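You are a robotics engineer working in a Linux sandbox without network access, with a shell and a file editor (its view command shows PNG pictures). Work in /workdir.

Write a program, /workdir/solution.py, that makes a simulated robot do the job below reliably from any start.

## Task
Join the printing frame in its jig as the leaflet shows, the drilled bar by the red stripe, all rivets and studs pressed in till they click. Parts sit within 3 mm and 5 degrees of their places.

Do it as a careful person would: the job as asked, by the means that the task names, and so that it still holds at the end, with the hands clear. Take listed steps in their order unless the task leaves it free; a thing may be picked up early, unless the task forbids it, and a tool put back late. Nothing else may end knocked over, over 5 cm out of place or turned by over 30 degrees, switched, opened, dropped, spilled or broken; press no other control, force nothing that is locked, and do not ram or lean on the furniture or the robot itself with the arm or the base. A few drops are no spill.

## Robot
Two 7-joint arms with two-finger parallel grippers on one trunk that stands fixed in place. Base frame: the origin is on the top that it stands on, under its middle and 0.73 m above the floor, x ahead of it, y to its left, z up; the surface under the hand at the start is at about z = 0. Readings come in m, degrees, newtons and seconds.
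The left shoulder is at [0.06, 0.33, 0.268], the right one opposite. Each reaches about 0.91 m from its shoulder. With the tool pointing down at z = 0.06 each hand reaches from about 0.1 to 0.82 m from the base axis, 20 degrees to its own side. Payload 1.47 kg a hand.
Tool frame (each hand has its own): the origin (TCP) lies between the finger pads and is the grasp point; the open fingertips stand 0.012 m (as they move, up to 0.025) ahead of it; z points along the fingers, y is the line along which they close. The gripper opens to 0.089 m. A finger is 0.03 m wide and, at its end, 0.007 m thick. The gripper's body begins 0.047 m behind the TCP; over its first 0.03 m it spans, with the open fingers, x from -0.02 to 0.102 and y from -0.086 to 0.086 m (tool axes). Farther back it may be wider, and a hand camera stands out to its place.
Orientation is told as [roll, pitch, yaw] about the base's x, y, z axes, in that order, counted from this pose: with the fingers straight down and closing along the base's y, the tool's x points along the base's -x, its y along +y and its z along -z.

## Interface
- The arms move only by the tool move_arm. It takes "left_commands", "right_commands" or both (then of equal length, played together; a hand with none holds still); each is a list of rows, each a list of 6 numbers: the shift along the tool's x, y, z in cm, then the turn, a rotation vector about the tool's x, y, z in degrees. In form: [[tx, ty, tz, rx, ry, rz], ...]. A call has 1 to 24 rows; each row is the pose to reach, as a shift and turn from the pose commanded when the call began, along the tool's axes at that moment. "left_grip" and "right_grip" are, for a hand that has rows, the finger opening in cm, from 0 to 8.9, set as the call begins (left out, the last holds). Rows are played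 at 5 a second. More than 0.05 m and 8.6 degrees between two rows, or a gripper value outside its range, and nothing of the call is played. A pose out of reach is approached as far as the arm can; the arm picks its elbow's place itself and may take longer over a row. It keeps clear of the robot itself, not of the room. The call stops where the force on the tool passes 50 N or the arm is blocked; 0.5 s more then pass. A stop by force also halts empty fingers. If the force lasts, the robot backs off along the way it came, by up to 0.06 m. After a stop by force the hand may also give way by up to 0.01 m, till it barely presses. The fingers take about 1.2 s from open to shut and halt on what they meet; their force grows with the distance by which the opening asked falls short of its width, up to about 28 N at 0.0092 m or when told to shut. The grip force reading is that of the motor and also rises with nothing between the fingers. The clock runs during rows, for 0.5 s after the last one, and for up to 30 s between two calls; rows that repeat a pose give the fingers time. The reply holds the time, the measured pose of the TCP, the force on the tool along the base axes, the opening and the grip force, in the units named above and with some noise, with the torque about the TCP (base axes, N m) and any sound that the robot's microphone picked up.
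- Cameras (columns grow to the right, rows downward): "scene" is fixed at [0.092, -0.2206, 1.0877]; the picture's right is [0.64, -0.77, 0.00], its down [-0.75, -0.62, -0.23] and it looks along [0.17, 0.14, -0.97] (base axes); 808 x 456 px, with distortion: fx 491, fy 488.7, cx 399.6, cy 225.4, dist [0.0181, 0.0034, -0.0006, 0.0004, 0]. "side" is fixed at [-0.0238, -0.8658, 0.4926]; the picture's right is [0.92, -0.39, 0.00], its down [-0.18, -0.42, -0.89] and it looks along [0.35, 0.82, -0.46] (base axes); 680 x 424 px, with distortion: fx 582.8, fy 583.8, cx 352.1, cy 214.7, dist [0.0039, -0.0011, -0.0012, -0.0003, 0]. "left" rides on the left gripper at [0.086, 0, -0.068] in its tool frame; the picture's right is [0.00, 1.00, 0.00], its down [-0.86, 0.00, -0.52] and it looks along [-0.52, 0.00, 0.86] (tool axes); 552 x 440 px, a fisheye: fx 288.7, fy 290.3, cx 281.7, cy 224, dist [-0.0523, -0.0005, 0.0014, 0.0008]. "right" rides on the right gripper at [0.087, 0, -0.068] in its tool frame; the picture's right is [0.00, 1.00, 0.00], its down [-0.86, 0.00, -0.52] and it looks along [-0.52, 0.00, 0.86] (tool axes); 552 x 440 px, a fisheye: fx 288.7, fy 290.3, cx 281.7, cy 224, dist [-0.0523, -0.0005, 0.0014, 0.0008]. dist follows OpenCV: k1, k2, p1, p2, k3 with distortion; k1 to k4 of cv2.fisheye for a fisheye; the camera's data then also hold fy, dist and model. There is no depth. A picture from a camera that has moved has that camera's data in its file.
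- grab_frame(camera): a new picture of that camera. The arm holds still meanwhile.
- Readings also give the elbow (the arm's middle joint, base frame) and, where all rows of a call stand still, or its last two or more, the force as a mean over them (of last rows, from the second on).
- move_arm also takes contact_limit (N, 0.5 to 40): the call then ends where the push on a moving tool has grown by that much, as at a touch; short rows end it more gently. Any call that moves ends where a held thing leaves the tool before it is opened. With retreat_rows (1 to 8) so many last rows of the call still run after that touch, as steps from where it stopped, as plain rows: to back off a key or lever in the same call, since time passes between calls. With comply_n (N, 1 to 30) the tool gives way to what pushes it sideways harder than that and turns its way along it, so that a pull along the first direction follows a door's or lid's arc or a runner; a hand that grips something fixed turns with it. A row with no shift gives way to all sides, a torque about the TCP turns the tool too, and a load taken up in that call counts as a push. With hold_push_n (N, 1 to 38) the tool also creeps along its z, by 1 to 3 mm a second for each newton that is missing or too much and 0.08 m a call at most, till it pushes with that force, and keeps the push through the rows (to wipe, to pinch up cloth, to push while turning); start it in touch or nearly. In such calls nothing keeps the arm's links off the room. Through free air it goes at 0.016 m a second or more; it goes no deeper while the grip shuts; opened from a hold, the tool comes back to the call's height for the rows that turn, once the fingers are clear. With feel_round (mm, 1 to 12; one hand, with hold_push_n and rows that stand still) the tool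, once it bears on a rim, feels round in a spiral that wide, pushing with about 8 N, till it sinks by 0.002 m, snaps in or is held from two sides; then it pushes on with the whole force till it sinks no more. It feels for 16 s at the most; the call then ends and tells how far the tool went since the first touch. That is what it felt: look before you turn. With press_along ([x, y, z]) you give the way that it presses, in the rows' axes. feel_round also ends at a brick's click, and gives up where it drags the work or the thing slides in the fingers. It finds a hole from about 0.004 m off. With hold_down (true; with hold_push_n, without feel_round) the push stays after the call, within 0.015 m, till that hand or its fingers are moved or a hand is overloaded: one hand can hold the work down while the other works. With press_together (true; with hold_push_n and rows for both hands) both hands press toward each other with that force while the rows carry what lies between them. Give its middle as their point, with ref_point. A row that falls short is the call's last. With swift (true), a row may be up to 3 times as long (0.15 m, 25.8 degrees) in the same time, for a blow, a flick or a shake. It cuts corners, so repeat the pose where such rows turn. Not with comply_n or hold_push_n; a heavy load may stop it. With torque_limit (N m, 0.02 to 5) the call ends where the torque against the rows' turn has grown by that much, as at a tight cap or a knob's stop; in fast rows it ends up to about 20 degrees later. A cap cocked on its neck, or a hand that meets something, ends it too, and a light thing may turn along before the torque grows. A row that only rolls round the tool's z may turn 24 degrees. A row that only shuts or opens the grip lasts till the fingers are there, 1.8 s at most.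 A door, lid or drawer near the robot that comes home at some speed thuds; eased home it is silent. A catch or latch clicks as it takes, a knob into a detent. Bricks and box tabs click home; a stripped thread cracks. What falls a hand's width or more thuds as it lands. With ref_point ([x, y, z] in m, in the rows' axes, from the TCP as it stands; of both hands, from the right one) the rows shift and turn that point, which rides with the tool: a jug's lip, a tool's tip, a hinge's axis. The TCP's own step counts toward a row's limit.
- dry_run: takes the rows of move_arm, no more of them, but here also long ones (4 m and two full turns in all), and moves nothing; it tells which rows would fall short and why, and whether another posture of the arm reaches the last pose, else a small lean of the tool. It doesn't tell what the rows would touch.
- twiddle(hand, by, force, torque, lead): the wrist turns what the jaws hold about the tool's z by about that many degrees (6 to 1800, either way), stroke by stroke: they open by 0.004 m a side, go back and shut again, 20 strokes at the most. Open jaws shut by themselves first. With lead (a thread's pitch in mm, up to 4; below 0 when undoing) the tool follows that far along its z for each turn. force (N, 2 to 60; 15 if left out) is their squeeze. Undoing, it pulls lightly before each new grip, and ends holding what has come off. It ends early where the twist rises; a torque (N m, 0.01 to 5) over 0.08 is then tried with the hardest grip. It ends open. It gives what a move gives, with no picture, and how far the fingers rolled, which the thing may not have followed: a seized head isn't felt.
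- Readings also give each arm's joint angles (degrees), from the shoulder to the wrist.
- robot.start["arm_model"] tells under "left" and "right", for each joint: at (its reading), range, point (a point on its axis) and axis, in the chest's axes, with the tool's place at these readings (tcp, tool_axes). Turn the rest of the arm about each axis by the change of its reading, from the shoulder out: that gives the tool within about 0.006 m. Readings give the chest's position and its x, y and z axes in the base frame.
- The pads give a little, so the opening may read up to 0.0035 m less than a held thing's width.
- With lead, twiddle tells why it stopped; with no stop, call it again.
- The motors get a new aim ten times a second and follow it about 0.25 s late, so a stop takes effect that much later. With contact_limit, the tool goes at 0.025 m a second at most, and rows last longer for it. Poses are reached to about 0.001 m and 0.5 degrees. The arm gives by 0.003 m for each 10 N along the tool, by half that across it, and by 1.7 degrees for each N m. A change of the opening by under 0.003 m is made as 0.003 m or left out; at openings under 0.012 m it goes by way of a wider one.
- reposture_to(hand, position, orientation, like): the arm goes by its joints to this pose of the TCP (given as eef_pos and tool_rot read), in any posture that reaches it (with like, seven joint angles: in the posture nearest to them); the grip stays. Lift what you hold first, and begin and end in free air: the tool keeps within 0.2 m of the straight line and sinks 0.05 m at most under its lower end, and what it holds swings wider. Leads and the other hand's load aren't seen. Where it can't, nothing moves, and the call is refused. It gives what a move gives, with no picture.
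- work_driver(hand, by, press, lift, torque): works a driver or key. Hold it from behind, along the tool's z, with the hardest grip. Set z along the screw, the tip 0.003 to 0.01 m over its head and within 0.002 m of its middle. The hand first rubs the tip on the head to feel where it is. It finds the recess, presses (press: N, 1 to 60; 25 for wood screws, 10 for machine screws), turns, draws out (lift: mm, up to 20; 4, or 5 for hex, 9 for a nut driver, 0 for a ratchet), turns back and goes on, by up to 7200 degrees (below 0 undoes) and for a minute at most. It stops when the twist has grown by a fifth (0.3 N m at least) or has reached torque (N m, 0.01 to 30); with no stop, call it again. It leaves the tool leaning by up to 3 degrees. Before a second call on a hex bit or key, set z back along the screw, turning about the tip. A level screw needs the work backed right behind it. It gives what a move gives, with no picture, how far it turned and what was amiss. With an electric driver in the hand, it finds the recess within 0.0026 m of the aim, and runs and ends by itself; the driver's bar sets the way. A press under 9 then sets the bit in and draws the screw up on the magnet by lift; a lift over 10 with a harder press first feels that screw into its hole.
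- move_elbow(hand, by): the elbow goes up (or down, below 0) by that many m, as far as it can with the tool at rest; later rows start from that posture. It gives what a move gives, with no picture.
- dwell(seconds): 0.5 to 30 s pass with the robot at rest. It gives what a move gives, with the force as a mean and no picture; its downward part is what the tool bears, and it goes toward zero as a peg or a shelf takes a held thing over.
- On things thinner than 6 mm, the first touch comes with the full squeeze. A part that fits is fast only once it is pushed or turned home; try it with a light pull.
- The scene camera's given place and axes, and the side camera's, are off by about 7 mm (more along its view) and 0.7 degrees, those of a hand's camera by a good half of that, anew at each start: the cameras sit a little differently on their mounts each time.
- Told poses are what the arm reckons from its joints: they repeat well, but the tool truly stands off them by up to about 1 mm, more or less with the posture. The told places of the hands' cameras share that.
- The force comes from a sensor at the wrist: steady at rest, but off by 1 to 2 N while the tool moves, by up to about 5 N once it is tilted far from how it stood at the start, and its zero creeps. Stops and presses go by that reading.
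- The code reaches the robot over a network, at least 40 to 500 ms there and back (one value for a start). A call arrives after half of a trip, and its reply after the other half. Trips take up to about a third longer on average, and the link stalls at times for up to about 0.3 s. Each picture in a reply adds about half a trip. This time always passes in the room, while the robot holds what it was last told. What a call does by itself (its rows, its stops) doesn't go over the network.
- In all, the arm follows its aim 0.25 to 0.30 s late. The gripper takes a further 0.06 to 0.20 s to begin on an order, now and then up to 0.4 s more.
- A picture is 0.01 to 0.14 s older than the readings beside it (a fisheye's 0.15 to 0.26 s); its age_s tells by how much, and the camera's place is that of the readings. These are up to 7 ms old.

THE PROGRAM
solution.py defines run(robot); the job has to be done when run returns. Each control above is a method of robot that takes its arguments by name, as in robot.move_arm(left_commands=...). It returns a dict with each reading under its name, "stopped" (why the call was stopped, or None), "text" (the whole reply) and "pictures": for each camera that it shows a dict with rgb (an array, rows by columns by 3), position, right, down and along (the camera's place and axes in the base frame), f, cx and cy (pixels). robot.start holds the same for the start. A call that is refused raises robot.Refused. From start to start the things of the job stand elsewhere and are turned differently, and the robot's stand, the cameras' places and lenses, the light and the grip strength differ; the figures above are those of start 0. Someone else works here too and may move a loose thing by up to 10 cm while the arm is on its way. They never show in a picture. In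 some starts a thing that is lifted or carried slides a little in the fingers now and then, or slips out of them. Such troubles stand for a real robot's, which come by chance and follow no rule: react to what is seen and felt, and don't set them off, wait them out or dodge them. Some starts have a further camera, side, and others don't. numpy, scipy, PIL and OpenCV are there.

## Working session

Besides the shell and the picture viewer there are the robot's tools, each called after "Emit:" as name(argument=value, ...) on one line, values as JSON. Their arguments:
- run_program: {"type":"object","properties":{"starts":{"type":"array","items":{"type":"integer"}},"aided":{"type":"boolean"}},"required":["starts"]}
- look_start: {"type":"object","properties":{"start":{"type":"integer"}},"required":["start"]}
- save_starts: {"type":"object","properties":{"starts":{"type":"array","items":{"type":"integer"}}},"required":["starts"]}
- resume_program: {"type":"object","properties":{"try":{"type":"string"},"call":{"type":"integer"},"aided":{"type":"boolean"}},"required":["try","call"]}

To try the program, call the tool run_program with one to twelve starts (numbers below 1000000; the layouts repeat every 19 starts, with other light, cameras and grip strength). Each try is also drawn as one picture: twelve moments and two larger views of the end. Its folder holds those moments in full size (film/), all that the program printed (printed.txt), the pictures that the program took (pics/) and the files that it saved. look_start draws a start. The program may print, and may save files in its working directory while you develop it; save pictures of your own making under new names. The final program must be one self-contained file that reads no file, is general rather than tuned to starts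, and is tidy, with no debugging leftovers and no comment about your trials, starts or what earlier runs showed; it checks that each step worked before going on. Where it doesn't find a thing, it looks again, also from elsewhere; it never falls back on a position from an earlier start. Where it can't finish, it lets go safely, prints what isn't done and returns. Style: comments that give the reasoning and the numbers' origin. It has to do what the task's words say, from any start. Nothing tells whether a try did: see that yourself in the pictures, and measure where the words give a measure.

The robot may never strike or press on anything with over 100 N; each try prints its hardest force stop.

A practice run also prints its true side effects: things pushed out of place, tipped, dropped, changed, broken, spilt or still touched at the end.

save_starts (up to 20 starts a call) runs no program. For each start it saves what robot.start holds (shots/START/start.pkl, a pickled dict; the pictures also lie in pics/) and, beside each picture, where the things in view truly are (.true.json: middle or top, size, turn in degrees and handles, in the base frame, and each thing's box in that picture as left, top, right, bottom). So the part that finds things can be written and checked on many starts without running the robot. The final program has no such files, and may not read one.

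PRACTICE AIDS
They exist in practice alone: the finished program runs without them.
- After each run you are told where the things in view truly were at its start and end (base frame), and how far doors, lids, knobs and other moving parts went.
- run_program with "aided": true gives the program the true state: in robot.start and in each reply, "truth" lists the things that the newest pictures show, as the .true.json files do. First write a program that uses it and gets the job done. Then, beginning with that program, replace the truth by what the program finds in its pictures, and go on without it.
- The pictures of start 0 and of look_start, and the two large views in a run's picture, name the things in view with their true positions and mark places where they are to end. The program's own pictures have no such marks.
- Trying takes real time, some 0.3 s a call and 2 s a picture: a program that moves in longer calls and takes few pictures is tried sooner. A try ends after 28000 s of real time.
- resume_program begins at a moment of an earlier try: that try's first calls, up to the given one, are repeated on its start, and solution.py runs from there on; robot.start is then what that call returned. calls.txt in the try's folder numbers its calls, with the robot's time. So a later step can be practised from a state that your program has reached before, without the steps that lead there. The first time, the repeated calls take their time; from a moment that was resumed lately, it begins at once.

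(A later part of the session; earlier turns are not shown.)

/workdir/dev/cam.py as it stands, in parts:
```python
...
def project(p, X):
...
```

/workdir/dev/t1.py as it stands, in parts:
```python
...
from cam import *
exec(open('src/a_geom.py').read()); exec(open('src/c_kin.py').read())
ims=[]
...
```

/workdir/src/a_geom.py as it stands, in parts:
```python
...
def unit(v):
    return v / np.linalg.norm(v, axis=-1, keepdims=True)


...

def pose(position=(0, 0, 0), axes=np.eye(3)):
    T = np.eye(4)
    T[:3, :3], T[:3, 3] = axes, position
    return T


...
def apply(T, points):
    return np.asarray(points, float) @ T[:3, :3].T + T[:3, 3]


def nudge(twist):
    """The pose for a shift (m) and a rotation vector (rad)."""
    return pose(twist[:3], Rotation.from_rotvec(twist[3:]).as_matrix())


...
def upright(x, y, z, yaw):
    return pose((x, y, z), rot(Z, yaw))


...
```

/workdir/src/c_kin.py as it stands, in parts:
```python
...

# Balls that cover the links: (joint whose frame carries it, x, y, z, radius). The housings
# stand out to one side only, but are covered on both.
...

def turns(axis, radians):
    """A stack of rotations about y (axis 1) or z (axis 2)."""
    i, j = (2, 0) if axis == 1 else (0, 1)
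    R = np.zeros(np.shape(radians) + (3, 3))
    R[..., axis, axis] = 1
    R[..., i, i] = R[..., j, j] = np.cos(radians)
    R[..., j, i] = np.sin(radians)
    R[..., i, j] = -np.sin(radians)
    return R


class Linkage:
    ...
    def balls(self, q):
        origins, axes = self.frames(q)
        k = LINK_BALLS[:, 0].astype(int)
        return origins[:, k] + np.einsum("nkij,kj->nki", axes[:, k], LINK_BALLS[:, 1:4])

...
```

View /workdir/v/a.png

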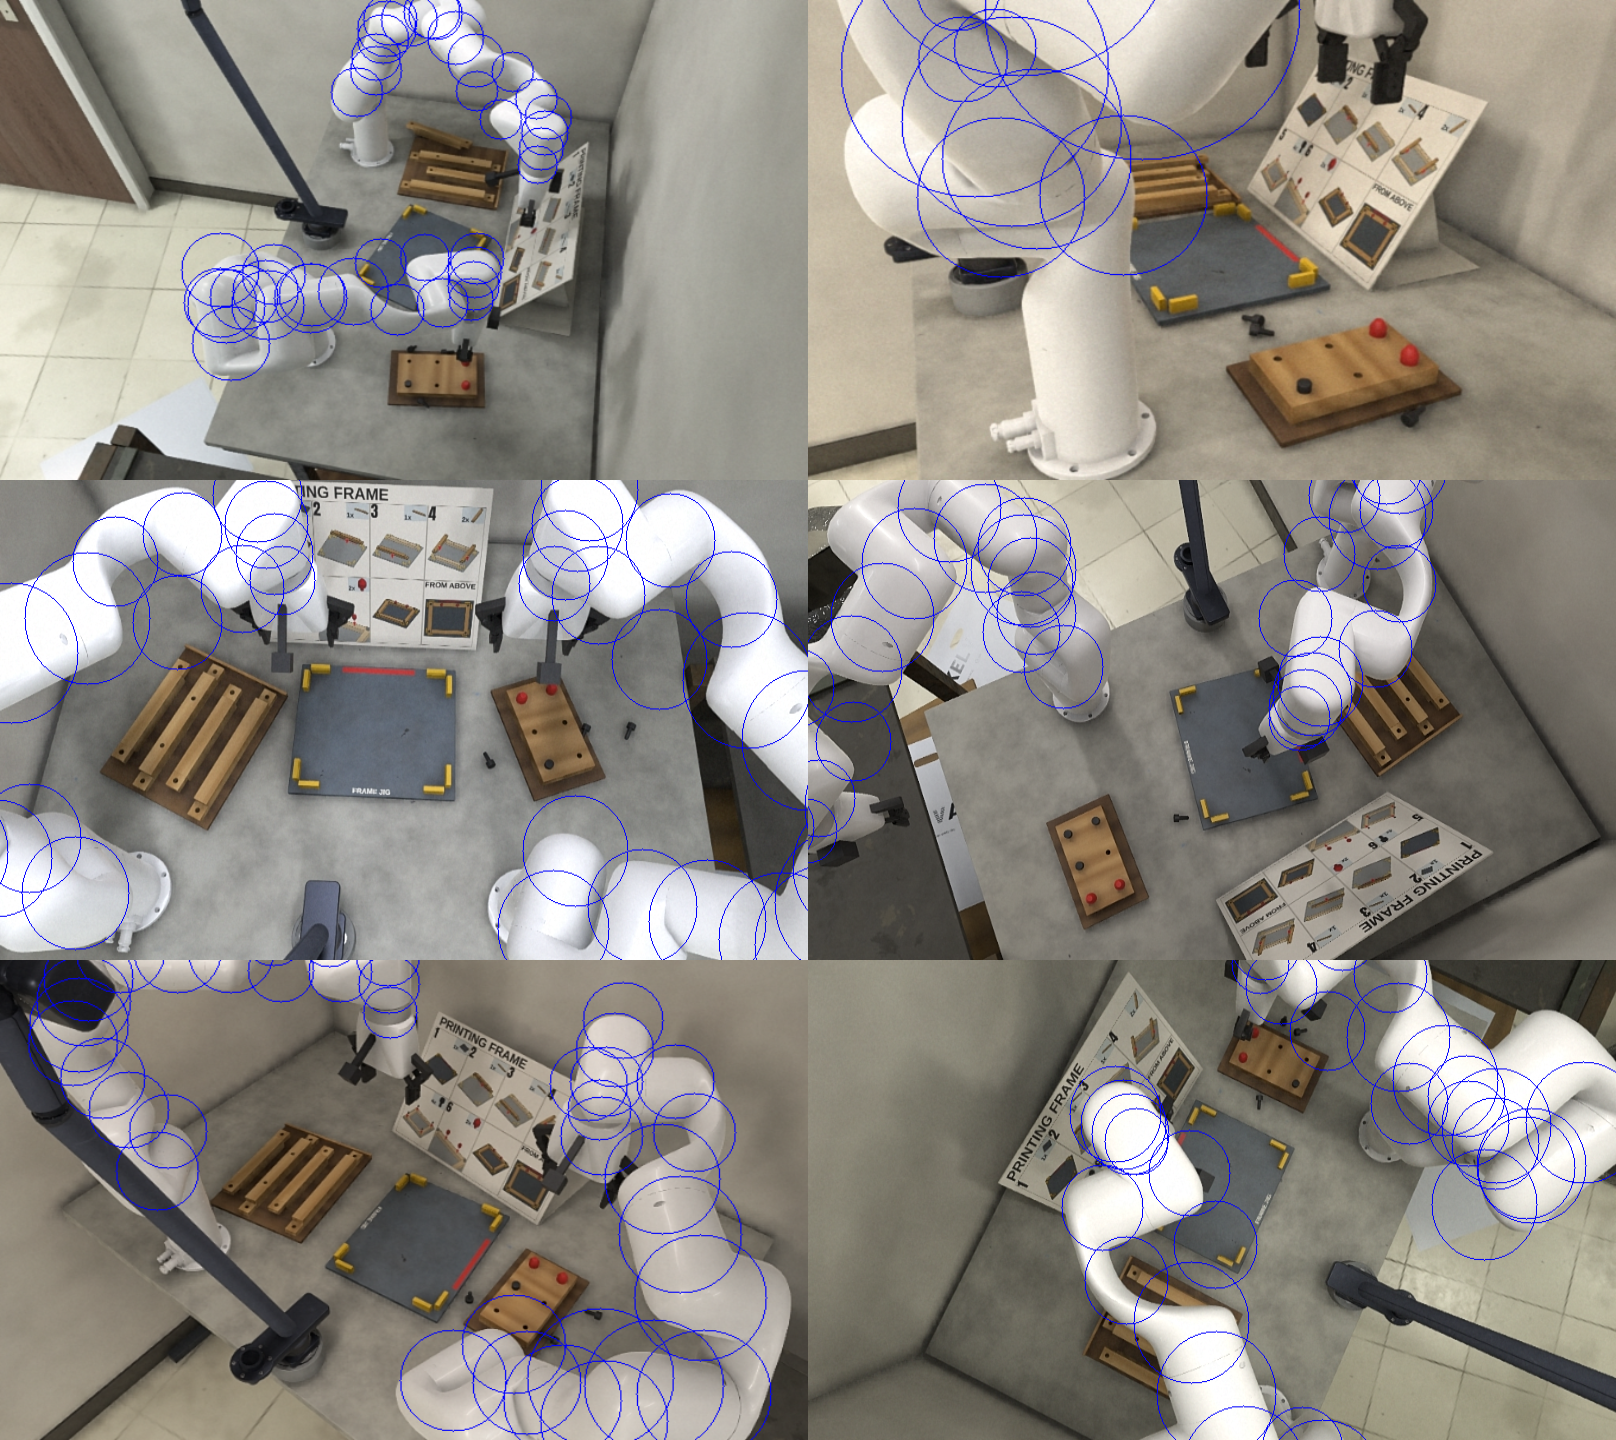

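```bash
cd /workdir; python3 - <<'EOF'
import re
s=open('src/c_kin.py').read()
a=s.index("# Balls that cover"); b=s.index("def turns")
s=s[:a]+'''# Balls that cover the right arm's links, as the fixed cameras show them: (joint whose frame
# carries the ball, x, y, z, radius). The left arm is its mirror image.
LINK_BALLS = np.array(
    [(1, 0, y, 0, 0.07) for y in (-0.05, 0.05)]
    + [(2, 0, 0, z, 0.065) for z in (0.1, 0.17, 0.24)]
    + [(3, 0, y, 0, 0.064) for y in (-0.07, -0.03, 0.02)]
    + [(3, -0.06, -0.04, 0.05, 0.065), (3, -0.0775, 0, 0.1, 0.06), (3, -0.0775, 0, 0.16, 0.055)]
    + [(4, 0, -0.045, -0.13, 0.04), (4, 0, -0.085, -0.07, 0.04), (4, 0, -0.085, 0, 0.045)]
    + [(4, 0, y, 0, 0.048) for y in (-0.04, 0.01)]
    + [(5, -0.076, 0, z, 0.048) for z in (-0.035, 0.01, 0.06)]
    + [(6, 0, 0, 0.11, 0.043)])


'''+s[b:]
s=s.replace('''        return origins[:, k] + np.einsum("nkij,kj->nki", axes[:, k], LINK_BALLS[:, 1:4])''','''        mirrored = LINK_BALLS[:, 1:4] * [1, self.sign[0], 1]
        return origins[:, k] + np.einsum("nkij,kj->nki", axes[:, k], mirrored)''')
open('src/c_kin.py','w').write(s)
EOF
cat > dev/t2.py <<'EOF'
import sys,pickle,glob,json,os; sys.path.insert(0,'dev')
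from cam import *
exec(open('src/a_geom.py').read())
L=pickle.load(open('runs/004_start0/log.pkl','rb'))
def wb(rgb):
    f=rgb.reshape(-1,3).astype(float)[::7]; m=f.mean(1); c=f/np.maximum(m,1)[:,None]
    k=(m>70)&(m<235)&(np.abs(c-1).max(1)<0.16)
    g=np.median(c[k],0)
    for _ in range(3):
        k=(m>70)&(m<235)&(np.abs(c-g).max(1)<0.04); g=np.median(c[k],0)
    return g,np.median(m[k])
for l in L[:24:2]: print(l['cam'],np.round(wb(l['rgb'])[0],3),round(wb(l['rgb'])[1]), l['rgb'][425:435,260:300].mean((0,1)).round())
res={}
for s in sorted(os.listdir('shots'),key=int):
    d=pickle.load(open(f'shots/{s}/start.pkl','rb'))
    for c in ('left','right'):
        p=d['pictures'][c]; g,m=wb(p['rgb']); im=cv2.GaussianBlur(p['rgb'].astype(np.float32),(0,0),0.8)/g
        res.setdefault('gain',[]).append([g[1]/g[0],g[2]/g[0],m])
        for t in json.load(open(f'shots/{s}/pics/000_{c}.true.json'))['things']:
            T=upright(*t['centre'][:2],0,t['yaw']); n=t['name']
            pts={'frame jig':{'plate':[(0,0,.006),(.08,.05,.006),(-.08,-.05,.006)],'red':[(0,.114,.006)],'yellow':[(.11,.112,.026),(-.11,-.112,.026)]},
                 'plain long bar':{'wood':[(0,0,.033),(.06,0,.033),(-.06,0,.033)]},'rivet board':{'block':[(0,0.03,.033),(0,-.03,.033)],'dark':[(0,-.1,.009)]},
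                 'black push rivet':{'black':[(0,0,t['centre'][2]+(0.012 if t['tilt']==0 else 0))]},'red register stud':{'stud':[(0,0,.043)]}}.get(n,{})
            for k,P in pts.items():
                for uv in project(p,apply(T,P)):
                    if 5<uv[1]<255 and 60<uv[0]<490:
                        u,v=np.round(uv).astype(int); w=im[v-3:v+4,u-3:u+4].reshape(-1,3)
                        col=w[np.argmin(w.sum(1))] if k=='black' else w[np.argmax(w[:,0]-w[:,1])] if k in('red','stud') else w[np.argmax(w[:,1]-w[:,2])] if k=='yellow' else w[24]
                        res.setdefault(k,[]).append([col[1]/col[0],col[2]/col[0],col.mean()/m])
for k,v in res.items(): print(k,len(v),np.round(np.percentile(v,[3,15,50,85,97],axis=0).T,2).tolist())
EOF
python3 dev/t2.py
```

```text
left [1.067 1.018 0.916] 128 [164. 158. 147.]
left [0.974 1.008 1.018] 77 [135. 129. 119.]
left [1.065 1.019 0.915] 119 [131. 127. 119.]
left [1.068 1.019 0.913] 119 [160. 155. 145.]
left [1.068 1.019 0.913] 118 [155. 150. 140.]
left [1.074 1.017 0.908] 103 [137. 130. 120.]
right [1.065 1.01  0.924] 147 [197. 190. 181.]
right [1.067 1.012 0.92 ] 158 [215. 205. 195.]
right [1.067 1.011 0.921] 140 [174. 168. 160.]
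right [1.068 1.013 0.918] 139 [211. 201. 189.]
right [1.067 1.013 0.919] 146 [221. 211. 198.]
right [1.067 1.013 0.919] 148 [222. 212. 200.]
gain 68 [[0.94, 0.95, 1.0, 1.03, 1.05], [0.82, 0.86, 0.93, 0.98, 1.03], [104.68, 110.02, 122.0, 142.55, 153.99]]
plate 130 [[1.07, 1.08, 1.09, 1.1, 1.11], [1.21, 1.22, 1.25, 1.27, 1.29], [0.65, 0.69, 0.77, 0.85, 0.89]]
red 50 [[0.29, 0.31, 0.34, 0.41, 0.52], [0.29, 0.31, 0.36, 0.43, 0.56], [0.65, 0.67, 0.75, 0.81, 0.87]]
yellow 71 [[0.82, 0.83, 0.83, 0.84, 0.85], [0.25, 0.26, 0.27, 0.33, 0.39], [0.9, 0.96, 1.04, 1.1, 1.15]]
wood 74 [[0.81, 0.81, 0.82, 0.83, 0.84], [0.56, 0.58, 0.59, 0.6, 0.62], [0.89, 0.93, 0.98, 1.07, 1.17]]
black 185 [[0.77, 0.9, 1.0, 1.03, 1.07], [0.58, 0.83, 1.01, 1.08, 1.12], [0.12, 0.17, 0.26, 0.35, 0.46]]
stud 79 [[0.26, 0.28, 0.3, 0.34, 0.41], [0.24, 0.27, 0.3, 0.35, 0.42], [0.53, 0.57, 0.65, 0.75, 0.83]]
block 74 [[0.76, 0.77, 0.8, 0.82, 0.82], [0.51, 0.53, 0.57, 0.6, 0.61], [0.66, 0.75, 0.91, 1.03, 1.08]]
dark 36 [[0.78, 0.79, 0.81, 0.83, 0.84], [0.57, 0.6, 0.69, 0.72, 0.75], [0.38, 0.42, 0.49, 0.55, 0.81]]
```

```bash
cd /workdir; cat > src/b_shapes.py <<'EOF'


# ---------------------------------------------------------------------------
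# Shapes: every thing is a few convex solids
# ---------------------------------------------------------------------------

class Solid:
    """A convex body of one material. A marking (hole, stripe) takes up no room."""

    def __init__(self, corners_mm, material, marking=False):
        self.corners, self.material, self.marking = np.array(corners_mm, float) * MM, material, marking
        hull = ConvexHull(self.corners)
        _, first, face = np.unique(np.round(hull.equations, 6) + 0.0, axis=0,
                                   return_index=True, return_inverse=True)
        self.planes, face = hull.equations[first], face.ravel()
        # An edge: its two corners and the two faces that meet in it.
        self.edges = np.array([(*np.delete(triangle, k), face[i], face[other])
                               for i, triangle in enumerate(hull.simplices)
                               for k, other in enumerate(hull.neighbors[i]) if face[i] < face[other]])
        self.middle = self.corners.mean(0)
        self.radius = np.linalg.norm(self.corners - self.middle, axis=1).max()

    def entry(self, origin, rays):
        """How far each ray runs till it enters the solid; infinite where it misses."""
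        result = np.full(len(rays), np.inf)
        offset = self.middle - origin
        near = offset @ offset - (rays @ offset) ** 2 < self.radius ** 2
        if near.any():
            slope = rays[near] @ self.planes[:, :3].T
            t = -(self.planes[:, :3] @ origin + self.planes[:, 3]) / np.where(slope == 0, 1e-12, slope)
            enter, leave = np.where(slope < 0, t, 0).max(1), np.where(slope >= 0, t, np.inf).min(1)
            result[near] = np.where(enter < leave, enter, np.inf)
        return result

    def gap(self, points):
        """Distance from the solid, negative inside; beside its edges somewhat too small."""
        return (points @ self.planes[:, :3].T + self.planes[:, 3]).max(-1)


def box(xs, ys, zs, material, marking=False):
    return Solid(list(itertools.product(xs, ys, zs)), material, marking)


def turned(profile, material, at=(0, 0), marking=False):
    """A body of revolution about z from (z, radius) pairs."""
    around = np.radians(np.arange(0, 360, 15))
    return Solid([(at[0] + r * np.cos(a), at[1] + r * np.sin(a), z) for z, r in profile for a in around],
                 material, marking)


class Thing:
    """A shape at a pose."""

    def __init__(self, kind, solids, T):
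        self.kind, self.solids, self.T = kind, solids, T

    @property
    def position(self):
        return self.T[:3, 3]

    def at(self, T):
        return Thing(self.kind, self.solids, T)

    def corners(self):
        return apply(self.T, np.vstack([solid.corners for solid in self.solids if not solid.marking]))

    def gap(self, points):
        local = apply(inv(self.T), points)
        return np.min([solid.gap(local) for solid in self.solids if not solid.marking], axis=0)


def fingertip(opening):
    """How far the fingertips stand ahead of the TCP: they swing on links 55 mm long."""
    return np.sqrt(0.055 ** 2 - (opening / 2 - 0.009) ** 2) - 0.0299
EOF
cat > src/d_vision.py <<'EOF'


# ---------------------------------------------------------------------------
# Pictures
# ---------------------------------------------------------------------------

def step(value, low, high):
    return np.clip((value - low) / (high - low), 0, 1)


def likeness(colour, material):
    """0 to 1: how much a colour looks like the material. The table's grey is (1, 1, 1)."""
    r, g, b = np.moveaxis(colour, -1, 0)
    light = (r + g + b) / 3
    green, blue = (g + 0.01) / (r + 0.01), (b + 0.01) / (r + 0.01)
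    if material == "yellow":
        return step(blue, 0.62, 0.36) * step(green, 0.66, 0.76)
    if material == "red":
        return step(green, 0.68, 0.46)
    if material == "plate":
        return step(blue, 1.06, 1.17)
    if material == "black":
        return step(light, 0.72, 0.48) * step(blue, 0.72, 0.88) * (1 - step(blue, 1.12, 1.22) * step(light, 0.3, 0.5))
    if material == "hole":
        return step(light, 0.62, 0.32)
    if material == "paper":
        return step(light, 1.0, 1.5)
    timber = step(blue, 0.9, 0.76) * step(green, 0.5, 0.62)
    return timber * step(light, 0.45, 0.9) if material == "wood" else timber


def table_grey(rgb):
    """The table's colour in a wide picture, where it is the commonest nearly grey one."""
    pixels = rgb.reshape(-1, 3)[::5].astype(float)
    light = pixels.mean(1)
    tint = pixels / np.maximum(light, 1)[:, None]
    lit = (light > 90) & (light < 200)
    grey = np.median(tint[lit & (np.abs(tint - 1).max(1) < 0.16)], axis=0)
    for _ in range(4):
        alike = lit & (np.abs(tint - grey).max(1) < 0.04)
        grey = np.median(tint[alike], axis=0)
    return grey * np.median(light[alike])


class Camera:
    """What is learnt about a hand's camera: its colour cast and how it really sits on its mount."""

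    def __init__(self, rgb):
        self.grey = table_grey(rgb).astype(np.float32)
        self.mount = np.eye(4)


class View:
    """A picture of a hand's fisheye camera, with the tool's pose and opening at that time."""

    def __init__(self, camera, picture, tool, opening):
        self.camera, self.tool, self.opening = camera, tool, opening
        axes = np.column_stack([picture["right"], picture["down"], picture["along"]])
        self.told = pose(picture["position"], Rotation.from_matrix(axes).as_matrix())
        self.focal = np.array([picture["f"], picture["fy"]])
        self.centre = np.array([picture["cx"], picture["cy"]])
        self.lens = np.r_[picture["dist"][::-1], 1]
        rgb = np.asarray(picture["rgb"], np.float32)
        self.colour = cv2.GaussianBlur(rgb, (0, 0), 0.8) / camera.grey
        self.maps = {}

    @property
    def T(self):
        return self.told @ self.camera.mount

    def project(self, points):
        local = apply(inv(self.T), points)
        radius = np.hypot(local[..., 0], local[..., 1]) + 1e-12
        off_axis = np.arctan2(radius, local[..., 2])
        scale = off_axis * np.polyval(self.lens, off_axis ** 2) / radius
        return self.centre + self.focal * local[..., :2] * scale[..., None]

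    def rays(self, pixels):
        flat = (np.asarray(pixels, float) - self.centre) / self.focal
        radius = np.linalg.norm(flat, axis=-1) + 1e-12
        off_axis = radius
        for _ in range(6):
            off_axis = radius / np.polyval(self.lens, np.minimum(off_axis, 1.5) ** 2)
        local = np.concatenate([flat * (np.sin(off_axis) / radius)[..., None], np.cos(off_axis)[..., None]], -1)
        return local @ self.T[:3, :3].T

    def sample(self, image, pixels):
        """The image at these pixels, interpolated."""
        count = pixels[..., 0].size
        grid = np.zeros((count // 1024 + 1, 1024, 2), np.float32)
        grid.reshape(-1, 2)[:count] = pixels.reshape(-1, 2)
        values = cv2.remap(image, grid, None, cv2.INTER_LINEAR)
        return values.reshape((-1,) + image.shape[2:])[:count].reshape(pixels.shape[:-1] + image.shape[2:])

    def map(self, material):
        if material not in self.maps:
            self.maps[material] = likeness(self.colour, material).astype(np.float32)
        return self.maps[material]

    def clear(self):
        """1 where the picture shows the room, 0 on the gripper and outside the lens's circle."""
        if "clear" not in self.maps:
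            height, width = self.colour.shape[:2]
            mask = np.zeros((height, width), np.uint8)
            cv2.circle(mask, tuple(int(c) for c in self.centre), 280, 1, -1)
            for solid in gripper_shape(self.opening, with_camera=False):
                ends = solid.corners[solid.edges[:, :2]]
                points = ends[:, :1] + np.linspace(0, 1, 6)[:, None] * (ends[:, 1:] - ends[:, :1])
                pixels = np.clip(self.project(apply(self.tool, points.reshape(-1, 3))), -2000, 2000)
                cv2.fillConvexPoly(mask, cv2.convexHull(np.round(pixels).astype(np.int32)), 0)
            mask[[0, -1]] = mask[:, [0, -1]] = 0
            self.maps["clear"] = cv2.erode(mask, np.ones((5, 5), np.uint8)).astype(np.float32)
        return self.maps["clear"]

    def sees(self, points):
        return self.sample(self.clear(), self.project(points)) > 0.5

    def cast(self, pixels, things):
        """Distance and material of what the models put at each pixel."""
        rays = self.rays(pixels)
        depth, material = np.full(len(rays), np.inf), np.full(len(rays), "", object)
        for thing in things:
            origin, local = apply(inv(thing.T), self.T[:3, 3]), rays @ thing.T[:3, :3]
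            for solid in thing.solids:
                t = solid.entry(origin, local)
                material[t < depth] = solid.material
                depth = np.minimum(depth, t)
        return depth, material


# ---------------------------------------------------------------------------
# Fitting shapes to pictures by their edges
# ---------------------------------------------------------------------------

class Outline:
    """Points on the edges of a thing that a view should show, and where it does show them."""

    SPACING = 3.0  # pixels

    def __init__(self, view, thing, others=()):
        self.view, self.thing = view, thing
        eye = apply(inv(thing.T), view.T[:3, 3])
        parts = [self.points_of(k, solid, eye) for k, solid in enumerate(thing.solids)]
        self.local, along, inward, self.crease, self.solid, self.edge = (np.concatenate(p) for p in zip(*parts))
        world = apply(thing.T, self.local)
        self.pixel = view.project(world)
        tangent = unit(view.project(apply(thing.T, self.local + 1e-4 * along)) - self.pixel + 1e-12)
        self.normal = tangent[:, ::-1] * [1, -1]
        inner = view.project(apply(thing.T, self.local + 1e-4 * inward)) - self.pixel
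        self.normal *= np.where((inner * self.normal).sum(1) > 0, -1, 1)[:, None]
        self.material = np.array([solid.material for solid in thing.solids], object)[self.solid]
        self.keep(view.sample(view.clear(), self.pixel) > 0.5)
        # An edge counts where nothing hides it and another material lies beyond it.
        things = [thing, *others]
        distance = np.linalg.norm(apply(thing.T, self.local) - view.T[:3, 3], axis=1)
        front, _ = view.cast(self.pixel, things)
        _, inside = view.cast(self.pixel - 1.5 * self.normal, things)
        behind, outside = view.cast(self.pixel + 1.5 * self.normal, things)
        open_beyond = (outside != self.material) & (behind > distance - 4 * MM)
        self.keep((front > distance - 1.5 * MM) & (inside == self.material) & (self.crease | open_beyond))

    def points_of(self, number, solid, eye):
        facing = solid.planes[:, :3] @ eye + solid.planes[:, 3] > 0
        first, second = facing[solid.edges[:, 2]], facing[solid.edges[:, 3]]
        # Wood has too little contrast in its outline alone. Its upper faces are lit best, so the
        # sharp edges between those and the sides show as well.
        normals = solid.planes[solid.edges[:, 2:], :3]
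        rise = normals @ self.thing.T[2, :3]
        crease = first & second & (rise.max(1) > 0.8) & (solid.material == "wood")
        chosen = np.flatnonzero((first != second) | crease)
        a, b = solid.corners[solid.edges[chosen, 0]], solid.corners[solid.edges[chosen, 1]]
        length = np.linalg.norm(np.subtract(*self.view.project(apply(self.thing.T, [a, b]))), axis=1)
        count = np.clip(np.round(length / self.SPACING), 1, 60).astype(int)
        index = np.repeat(np.arange(len(chosen)), count)
        share = (np.arange(len(index)) - np.repeat(np.cumsum(count) - count, count) + 0.5) / count[index]
        local = a[index] + share[:, None] * (b - a)[index]
        edge = chosen[index]
        lower_face = normals[edge, rise[edge].argmin(1)]
        inward = np.where(crease[edge, None], -lower_face, unit(solid.middle - local))
        return local, unit(b - a)[index], inward, crease[edge], np.full(len(edge), number), edge

    def keep(self, mask):
        for name in ("local", "crease", "solid", "edge", "pixel", "normal", "material"):
            setattr(self, name, getattr(self, name)[mask])

    def measure(self, reach):
        """Searches `reach` pixels to both sides for the real edges: their offset and how sure it is."""
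        steps = np.arange(-reach - 3, reach + 3.1, 0.5)
        tangent = self.normal[:, ::-1] * [1, -1]
        line = self.pixel[:, None] + steps[:, None] * self.normal[:, None]
        colour = np.mean([self.view.sample(self.view.colour, line + side * tangent[:, None])
                          for side in (-1, 0, 1)], axis=0)
        change = colour[:, 4:-8] - colour[:, 8:-4]  # inside minus outside, a pixel to each side
        slope = np.linalg.norm(change, axis=2)
        strength = np.zeros_like(slope)
        for material in set(self.material):
            rows = self.material == material
            like = likeness(colour[rows], material)
            inside, outside = like[:, 2:-10], like[:, 10:-2]
            strength[rows] = np.maximum(inside - outside, 0) * step(slope[rows], 0.03, 0.25)
        darker = step(change.mean(2), 0.015, 0.2) * likeness(colour[:, 2:-10], "timber")
        strength = np.where((self.material == "wood")[:, None], np.maximum(strength, darker), strength)
        # The edge lies where the colour changes fastest; of several, the nearer is likelier.
        peak = (slope[:, 1:-1] >= slope[:, :-2]) & (slope[:, 1:-1] > slope[:, 2:])
        places = steps[7:-7]
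        best = (peak * np.sqrt(strength[:, 1:-1]) * np.exp(-(places / reach) ** 2)).argmax(1)
        rows = np.arange(len(best))
        before, here, after = (slope[rows, best + k] for k in range(3))
        self.offset = places[best] + np.clip(0.25 * (before - after) / (before - 2 * here + after - 1e-9), -0.25, 0.25)
        self.sure = peak[rows, best] * step(strength[rows, best + 1], 0.02, 0.4)
        self.found = self.pixel + self.offset[:, None] * self.normal
        return self

    def errors(self):
        """Offsets of the found edges as things stand now, and their change as a point moves."""
        world = apply(self.thing.T, self.local)
        pixel = self.view.project(world)
        rate = np.column_stack([((self.view.project(world + 1e-5 * axis) - pixel) * self.normal).sum(1) / 1e-5
                                for axis in (X, Y, Z)])
        return ((self.found - pixel) * self.normal).sum(1), rate, world

    def weights(self, error, reach):
        return self.sure / (1 + (error / max(0.6, 0.25 * reach)) ** 2) ** 2

    def hits(self):
        return self.sure * np.exp(-(self.offset / 1.3) ** 2)


FLAT = (1, 1, 0, 0, 0, 1)  # a thing that lies on the table shifts along it and turns about z
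FREE = (1, 1, 1, 1, 1, 1)
ROUND = (1, 1, 1, 1, 1, 0)  # a turn about its own axis doesn't show


def fit(thing, views, freedom=FREE, reaches=(6, 4, 3, 3), others=()):
    """Moves the thing, along and about its own axes, till its edges match those in the views."""
    free = np.array(freedom, bool)
    damping = np.diag(1 / np.array([5 * MM] * 3 + [0.1] * 3)[free] ** 2)
    for reach in reaches:
        outlines = [Outline(view, thing, others).measure(reach) for view in views]
        for _ in range(3):
            H, g = damping.copy(), np.zeros(free.sum())
            for outline in outlines:
                error, rate, _ = outline.errors()
                rate = rate @ thing.T[:3, :3]
                J = np.hstack([rate, np.cross(outline.local, rate)])[:, free]
                weighted = J.T * outline.weights(error, reach)
                H, g = H + weighted @ J, g + weighted @ error
            twist = np.zeros(6)
            twist[free] = np.linalg.solve(H, g)
            thing.T = thing.T @ nudge(twist)
    return thing


def support(thing, views, others=(), where=None):
    """The share of the thing's visible edge points at which the views do show an edge."""
    hits = []
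    for view in views:
        outline = Outline(view, thing, others).measure(3)
        hits.append(outline.hits() if where is None else outline.hits()[where(outline)])
    hits = np.concatenate(hits)
    return hits.sum() / (len(hits) + 10)
EOF
cat > src/b2_parts.py <<'EOF'


def gripper_shape(opening, with_camera=True):
    """The gripper in the tool's frame, from the manual's figures and the pictures of it."""
    half, tip = opening / 2 / MM, fingertip(opening) / MM
    solids = [Solid([(x, y, -47) for x in (-20, 20) for y in (-50, 50)]
                    + [(x, y, -77) for x in (-22, 22) for y in (-56, 56)]
                    + [(x, y, -150) for x in (-39, 39) for y in (-45, 45)], "gripper")]
    for side in (-1, 1):
        solids.append(box((-16, 16), (side * half, side * (half + 7)), (tip - 40, tip), "gripper"))
        solids.append(Solid([(x, side * (half + y), tip - z) for x in (-8, 8)
                             for y, z in ((7, 14), (12, 14), (7, 40), (13, 40))], "gripper"))
        solids.append(Solid([(x, side * (half + y), tip - z) for x in (-16, 16)
                             for y, z in ((0, 40), (17, 39), (34, 56), (36, 66))]
                            + [(x, side * y, -70) for x in (-16, 16) for y in (10, 60)], "gripper"))
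    if with_camera:
        solids.append(box((68, 110), (-18, 18), (-98, -50), "gripper"))
        solids.append(Solid([(x, y, z) for y in (-8, 8)
                             for x, z in ((30, -150), (30, -125), (80, -80), (100, -95))], "gripper"))
    return solids


def jig_shape(plate=6, c=1.0, thick=10, a0=90, a1=130, b0=65, b1=105, cw=3, ch=6, top=30, sx=60, s0=109, s1=119, px=150, py=125):
    solids = [box((-px, px), (-py, py), (0, plate), "plate"),
              box((-sx, sx), (s0, s1), (plate, plate + 0.3), "red", True)]
    section = [(0, plate), (thick, plate), (thick, top), (cw, top), (0, top - ch)]
    for i, j in itertools.product((-1, 1), repeat=2):
        solids.append(Solid([(i * x, j * (105 + c + y), z) for x in (a0, a1) for y, z in section], "yellow"))
        solids.append(Solid([(i * (130 + c + x), j * y, z) for y in (b0, b1) for x, z in section], "yellow"))
    return solids
EOF
cat > dev/base.py <<'EOF'
import sys,pickle,glob,json,os,time
for f in sorted(glob.glob('/workdir/src/[a-y]*.py')): exec(compile(open(f).read(),f,'exec'))
np.set_printoptions(precision=4,suppress=True,linewidth=170)
def draw(view,things,k=2,crop=None,meas=True):
    im=np.clip(view.colour[:,:,::-1]*150,0,255).astype(np.uint8); im=cv2.resize(im,None,fx=k,fy=k,interpolation=cv2.INTER_CUBIC)
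    for t in things:
        o=Outline(view,t,[u for u in things if u is not t]).measure(3)
        for p,h in zip(o.pixel,o.hits()):
            cv2.circle(im,tuple(np.round(((p+0.5)*k-0.5)*16).astype(int)),16,(0,255,0) if h>0.4 else (255,0,255),-1,cv2.LINE_AA,4)
    cs,_=cv2.findContours(cv2.resize(view.clear(),None,fx=k,fy=k).astype(np.uint8),cv2.RETR_LIST,cv2.CHAIN_APPROX_NONE); cv2.drawContours(im,cs,-1,(255,128,0),1)
    if crop is not None:
        P,s=crop; c=(view.project(np.array(P))+0.5)*k; im=cv2.getRectSubPix(im,(s,s),(float(c[0]),float(c[1])))
    return im
def mosaic(ims,n,name='/workdir/v/a.png'):
    ims=list(ims)
    while len(ims)%n: ims.append(ims[0]*0)
    cv2.imwrite(name,np.vstack([np.hstack(ims[i:i+n]) for i in range(0,len(ims),n)]))
def dimfit(groups,fn,par,free,reaches=(8,6,4,3,3,3),cams=True):
    """groups: list of (thing, freedom, views, others); fits poses, camera mounts and shape parameters"""
    cl=list({id(v.camera):v.camera for g in groups for v in g[2]}.values()) if cams else []
    n=len(free)+6*len(groups)+6*len(cl)
    for reach in reaches:
        base=fn(**par); D=[[ (b.corners-a.corners)/0.01 for a,b in zip(base,fn(**{**par,k:par[k]+0.01}))] for k in free]
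        H=np.zeros((n,n)); g=np.zeros(n); E=[]
        for gi,(t,fr,views,oth) in enumerate(groups):
            t.solids=base
            for v in views:
                o=Outline(v,t,oth).measure(reach)
                if not len(o.local): continue
                e,rate,w=o.errors(); J=np.zeros((len(e),n)); rl=rate@t.T[:3,:3]
                for si,s in enumerate(base):
                    m=o.solid==si
                    if not m.any(): continue
                    i0,i1=s.edges[o.edge[m],0],s.edges[o.edge[m],1]
                    f=(np.linalg.norm(o.local[m]-s.corners[i0],axis=1)/np.linalg.norm(s.corners[i1]-s.corners[i0],axis=1))[:,None]
                    for k in range(len(free)): J[m,k]=((D[k][si][i0]*(1-f)+D[k][si][i1]*f)*rl[m]).sum(1)
                a=len(free)+6*gi; J[:,a:a+6]=np.hstack([rl,np.cross(o.local,rl)])*np.array(fr)
                if cams:
                    a=len(free)+6*len(groups)+6*[id(c) for c in cl].index(id(v.camera)); rc=rate@v.T[:3,:3]
                    J[:,a:a+6]=-np.hstack([rc,np.cross(apply(inv(v.T),w),rc)])
                W=o.weights(e,reach); H+=(J.T*W)@J; g+=(J.T*W)@e; E+=list(o.hits())
        H+=np.diag(np.r_[[0.3]*len(free),([4e4]*3+[100]*3)*(len(groups)+len(cl))]); x=np.linalg.solve(H,g)
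        for k,name in enumerate(free): par[name]+=x[k]
        for gi,G in enumerate(groups): a=len(free)+6*gi; G[0].T=G[0].T@nudge(x[a:a+6])
        for ci,c in enumerate(cl): a=len(free)+6*len(groups)+6*ci; c.mount=c.mount@nudge(x[a:a+6])
    for G in groups: G[0].solids=fn(**par)
    print('hits %.2f'%np.mean(E),{k:round(float(v),2) for k,v in par.items()})
    return par
def tw(T): return np.r_[T[:3,3]*1000,Rotation.from_matrix(T[:3,:3]).as_rotvec(degrees=True)].round(2)
EOF
cat > dev/t3.py <<'EOF'
exec(open('/workdir/dev/base.py').read())
L=pickle.load(open('runs/004_start0/log.pkl','rb')); d=pickle.load(open('shots/0/start.pkl','rb'))
C={h:Camera(d['pictures'][h]['rgb']) for h in ('left','right')}
V=[View(C[l['cam']],l,pose(*l[l['cam']+'_pose']),l[l['cam']+'_width']) for l in L[:24]]
jig=Thing('jig',None,upright(0.308,-0.011,0,-90))
par=dict(plate=6, c=1.0, thick=10, a0=90, a1=130, b0=65, b1=105, cw=3, ch=6, top=30, sx=60, s0=109, s1=119, px=150, py=125)
G=[(jig,FLAT,V[:7]+V[9:12],[])]
dimfit(G,jig_shape,par,[],(12,12,10,8,8))
for i in range(4): dimfit(G,jig_shape,par,[k for k in par if k not in('top','px','py')],(8,6,4,3,3,3) if i==0 else (3,)*5)
print(tw(jig.T),tw(C['left'].mount))
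mosaic([draw(V[i],[jig],1.5) for i in (1,2,3,5)],2)
EOF
time python3 dev/t3.py
```

```text
hits 0.31 {'plate': 6.0, 'c': 1.0, 'thick': 10.0, 'a0': 90.0, 'a1': 130.0, 'b0': 65.0, 'b1': 105.0, 'cw': 3.0, 'ch': 6.0, 'top': 30.0, 'sx': 60.0, 's0': 109.0, 's1': 119.0, 'px': 150.0, 'py': 125.0}
hits 0.73 {'plate': 11.74, 'c': 1.08, 'thick': 10.06, 'a0': 93.32, 'a1': 129.04, 'b0': 68.29, 'b1': 103.93, 'cw': 2.11, 'ch': 4.18, 'top': 30.0, 'sx': 60.54, 's0': 111.01, 's1': 121.19, 'px': 150.0, 'py': 125.0}
hits 0.73 {'plate': 11.84, 'c': 1.06, 'thick': 10.05, 'a0': 93.28, 'a1': 129.0, 'b0': 68.24, 'b1': 103.91, 'cw': 2.04, 'ch': 3.82, 'top': 30.0, 'sx': 61.07, 's0': 111.02, 's1': 121.21, 'px': 150.0, 'py': 125.0}
hits 0.73 {'plate': 11.86, 'c': 1.05, 'thick': 10.04, 'a0': 93.27, 'a1': 129.0, 'b0': 68.23, 'b1': 103.9, 'cw': 2.02, 'ch': 3.7, 'top': 30.0, 'sx': 61.73, 's0': 111.03, 's1': 121.22, 'px': 150.0, 'py': 125.0}
hits 0.73 {'plate': 11.86, 'c': 1.05, 'thick': 10.04, 'a0': 93.27, 'a1': 128.98, 'b0': 68.22, 'b1': 103.89, 'cw': 2.01, 'ch': 3.67, 'top': 30.0, 'sx': 62.3, 's0': 111.02, 's1': 121.21, 'px': 150.0, 'py': 125.0}
[308.22 -10.91   0.    -0.    -0.   -90.03] [ 0.16 -1.96 -4.28 -0.32  0.17  0.16]
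real	0m2.693s
user	0m2.570s
sys	0m0.221s
```

View /workdir/v/a.png

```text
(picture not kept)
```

```bash
cd /workdir; cat > dev/t3.py <<'EOF'
exec(open('/workdir/dev/base.py').read())
L=pickle.load(open('runs/004_start0/log.pkl','rb')); d=pickle.load(open('shots/0/start.pkl','rb'))
C={h:Camera(d['pictures'][h]['rgb']) for h in ('left','right')}
V=[View(C[l['cam']],l,pose(*l[l['cam']+'_pose']),l[l['cam']+'_width']) for l in L[:24]]
jig=Thing('jig',None,upright(0.308,-0.011,0,-90))
par=dict(plate=8, c=1.0, thick=10, a0=93, a1=129, b0=68, b1=104, cw=2, ch=4, top=26, sx=70, s0=111, s1=121, px=150, py=125)
G=[(jig,FLAT,V[:7]+V[9:12],[]),(jig.at(jig.T),FLAT,V[12:17],[])]
dimfit(G,jig_shape,par,[],(12,12,10,8,8))
for i in range(4): dimfit(G,jig_shape,par,[k for k in par if k not in('px','py')],(8,6,4,3,3,3) if i==0 else (3,)*5)
print(tw(jig.T),tw(G[1][0].T),tw(C['left'].mount),tw(C['right'].mount))
mosaic([draw(V[i],[jig],4,(apply(jig.T,P),540)) for i,P in ((2,(-.12,.1,.02)),(3,(-.12,-.1,.02)),(4,(-.12,-.1,.02)),(5,(-.12,-.1,.02)),(10,(-.12,.1,.02)),(12,(.12,-.1,.02)))],3)
EOF
time python3 dev/t3.py
```

```text
hits 0.70 {'plate': 8.0, 'c': 1.0, 'thick': 10.0, 'a0': 93.0, 'a1': 129.0, 'b0': 68.0, 'b1': 104.0, 'cw': 2.0, 'ch': 4.0, 'top': 26.0, 'sx': 70.0, 's0': 111.0, 's1': 121.0, 'px': 150.0, 'py': 125.0}
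hits 0.73 {'plate': 10.21, 'c': 1.0, 'thick': 10.11, 'a0': 93.21, 'a1': 128.96, 'b0': 68.12, 'b1': 103.94, 'cw': 1.98, 'ch': 3.87, 'top': 27.8, 'sx': 70.15, 's0': 110.81, 's1': 121.07, 'px': 150.0, 'py': 125.0}
hits 0.73 {'plate': 10.26, 'c': 0.99, 'thick': 10.11, 'a0': 93.2, 'a1': 128.95, 'b0': 68.11, 'b1': 103.94, 'cw': 1.96, 'ch': 3.75, 'top': 27.83, 'sx': 70.17, 's0': 110.79, 's1': 121.07, 'px': 150.0, 'py': 125.0}
hits 0.73 {'plate': 10.26, 'c': 0.99, 'thick': 10.1, 'a0': 93.21, 'a1': 128.95, 'b0': 68.11, 'b1': 103.94, 'cw': 1.96, 'ch': 3.73, 'top': 27.84, 'sx': 70.17, 's0': 110.8, 's1': 121.07, 'px': 150.0, 'py': 125.0}
hits 0.73 {'plate': 10.26, 'c': 0.99, 'thick': 10.1, 'a0': 93.21, 'a1': 128.95, 'b0': 68.11, 'b1': 103.94, 'cw': 1.96, 'ch': 3.72, 'top': 27.84, 'sx': 70.17, 's0': 110.79, 's1': 121.07, 'px': 150.0, 'py': 125.0}
[308.12 -10.89   0.    -0.    -0.   -90.06] [306.49 -10.24   0.    -0.    -0.   -90.  ] [ 0.19 -3.02 -2.8  -0.37  0.17  0.19] [ 0.05  0.42 -1.13 -0.09  0.3  -0.19]
real	0m3.423s
user	0m3.264s
sys	0m0.279s
```

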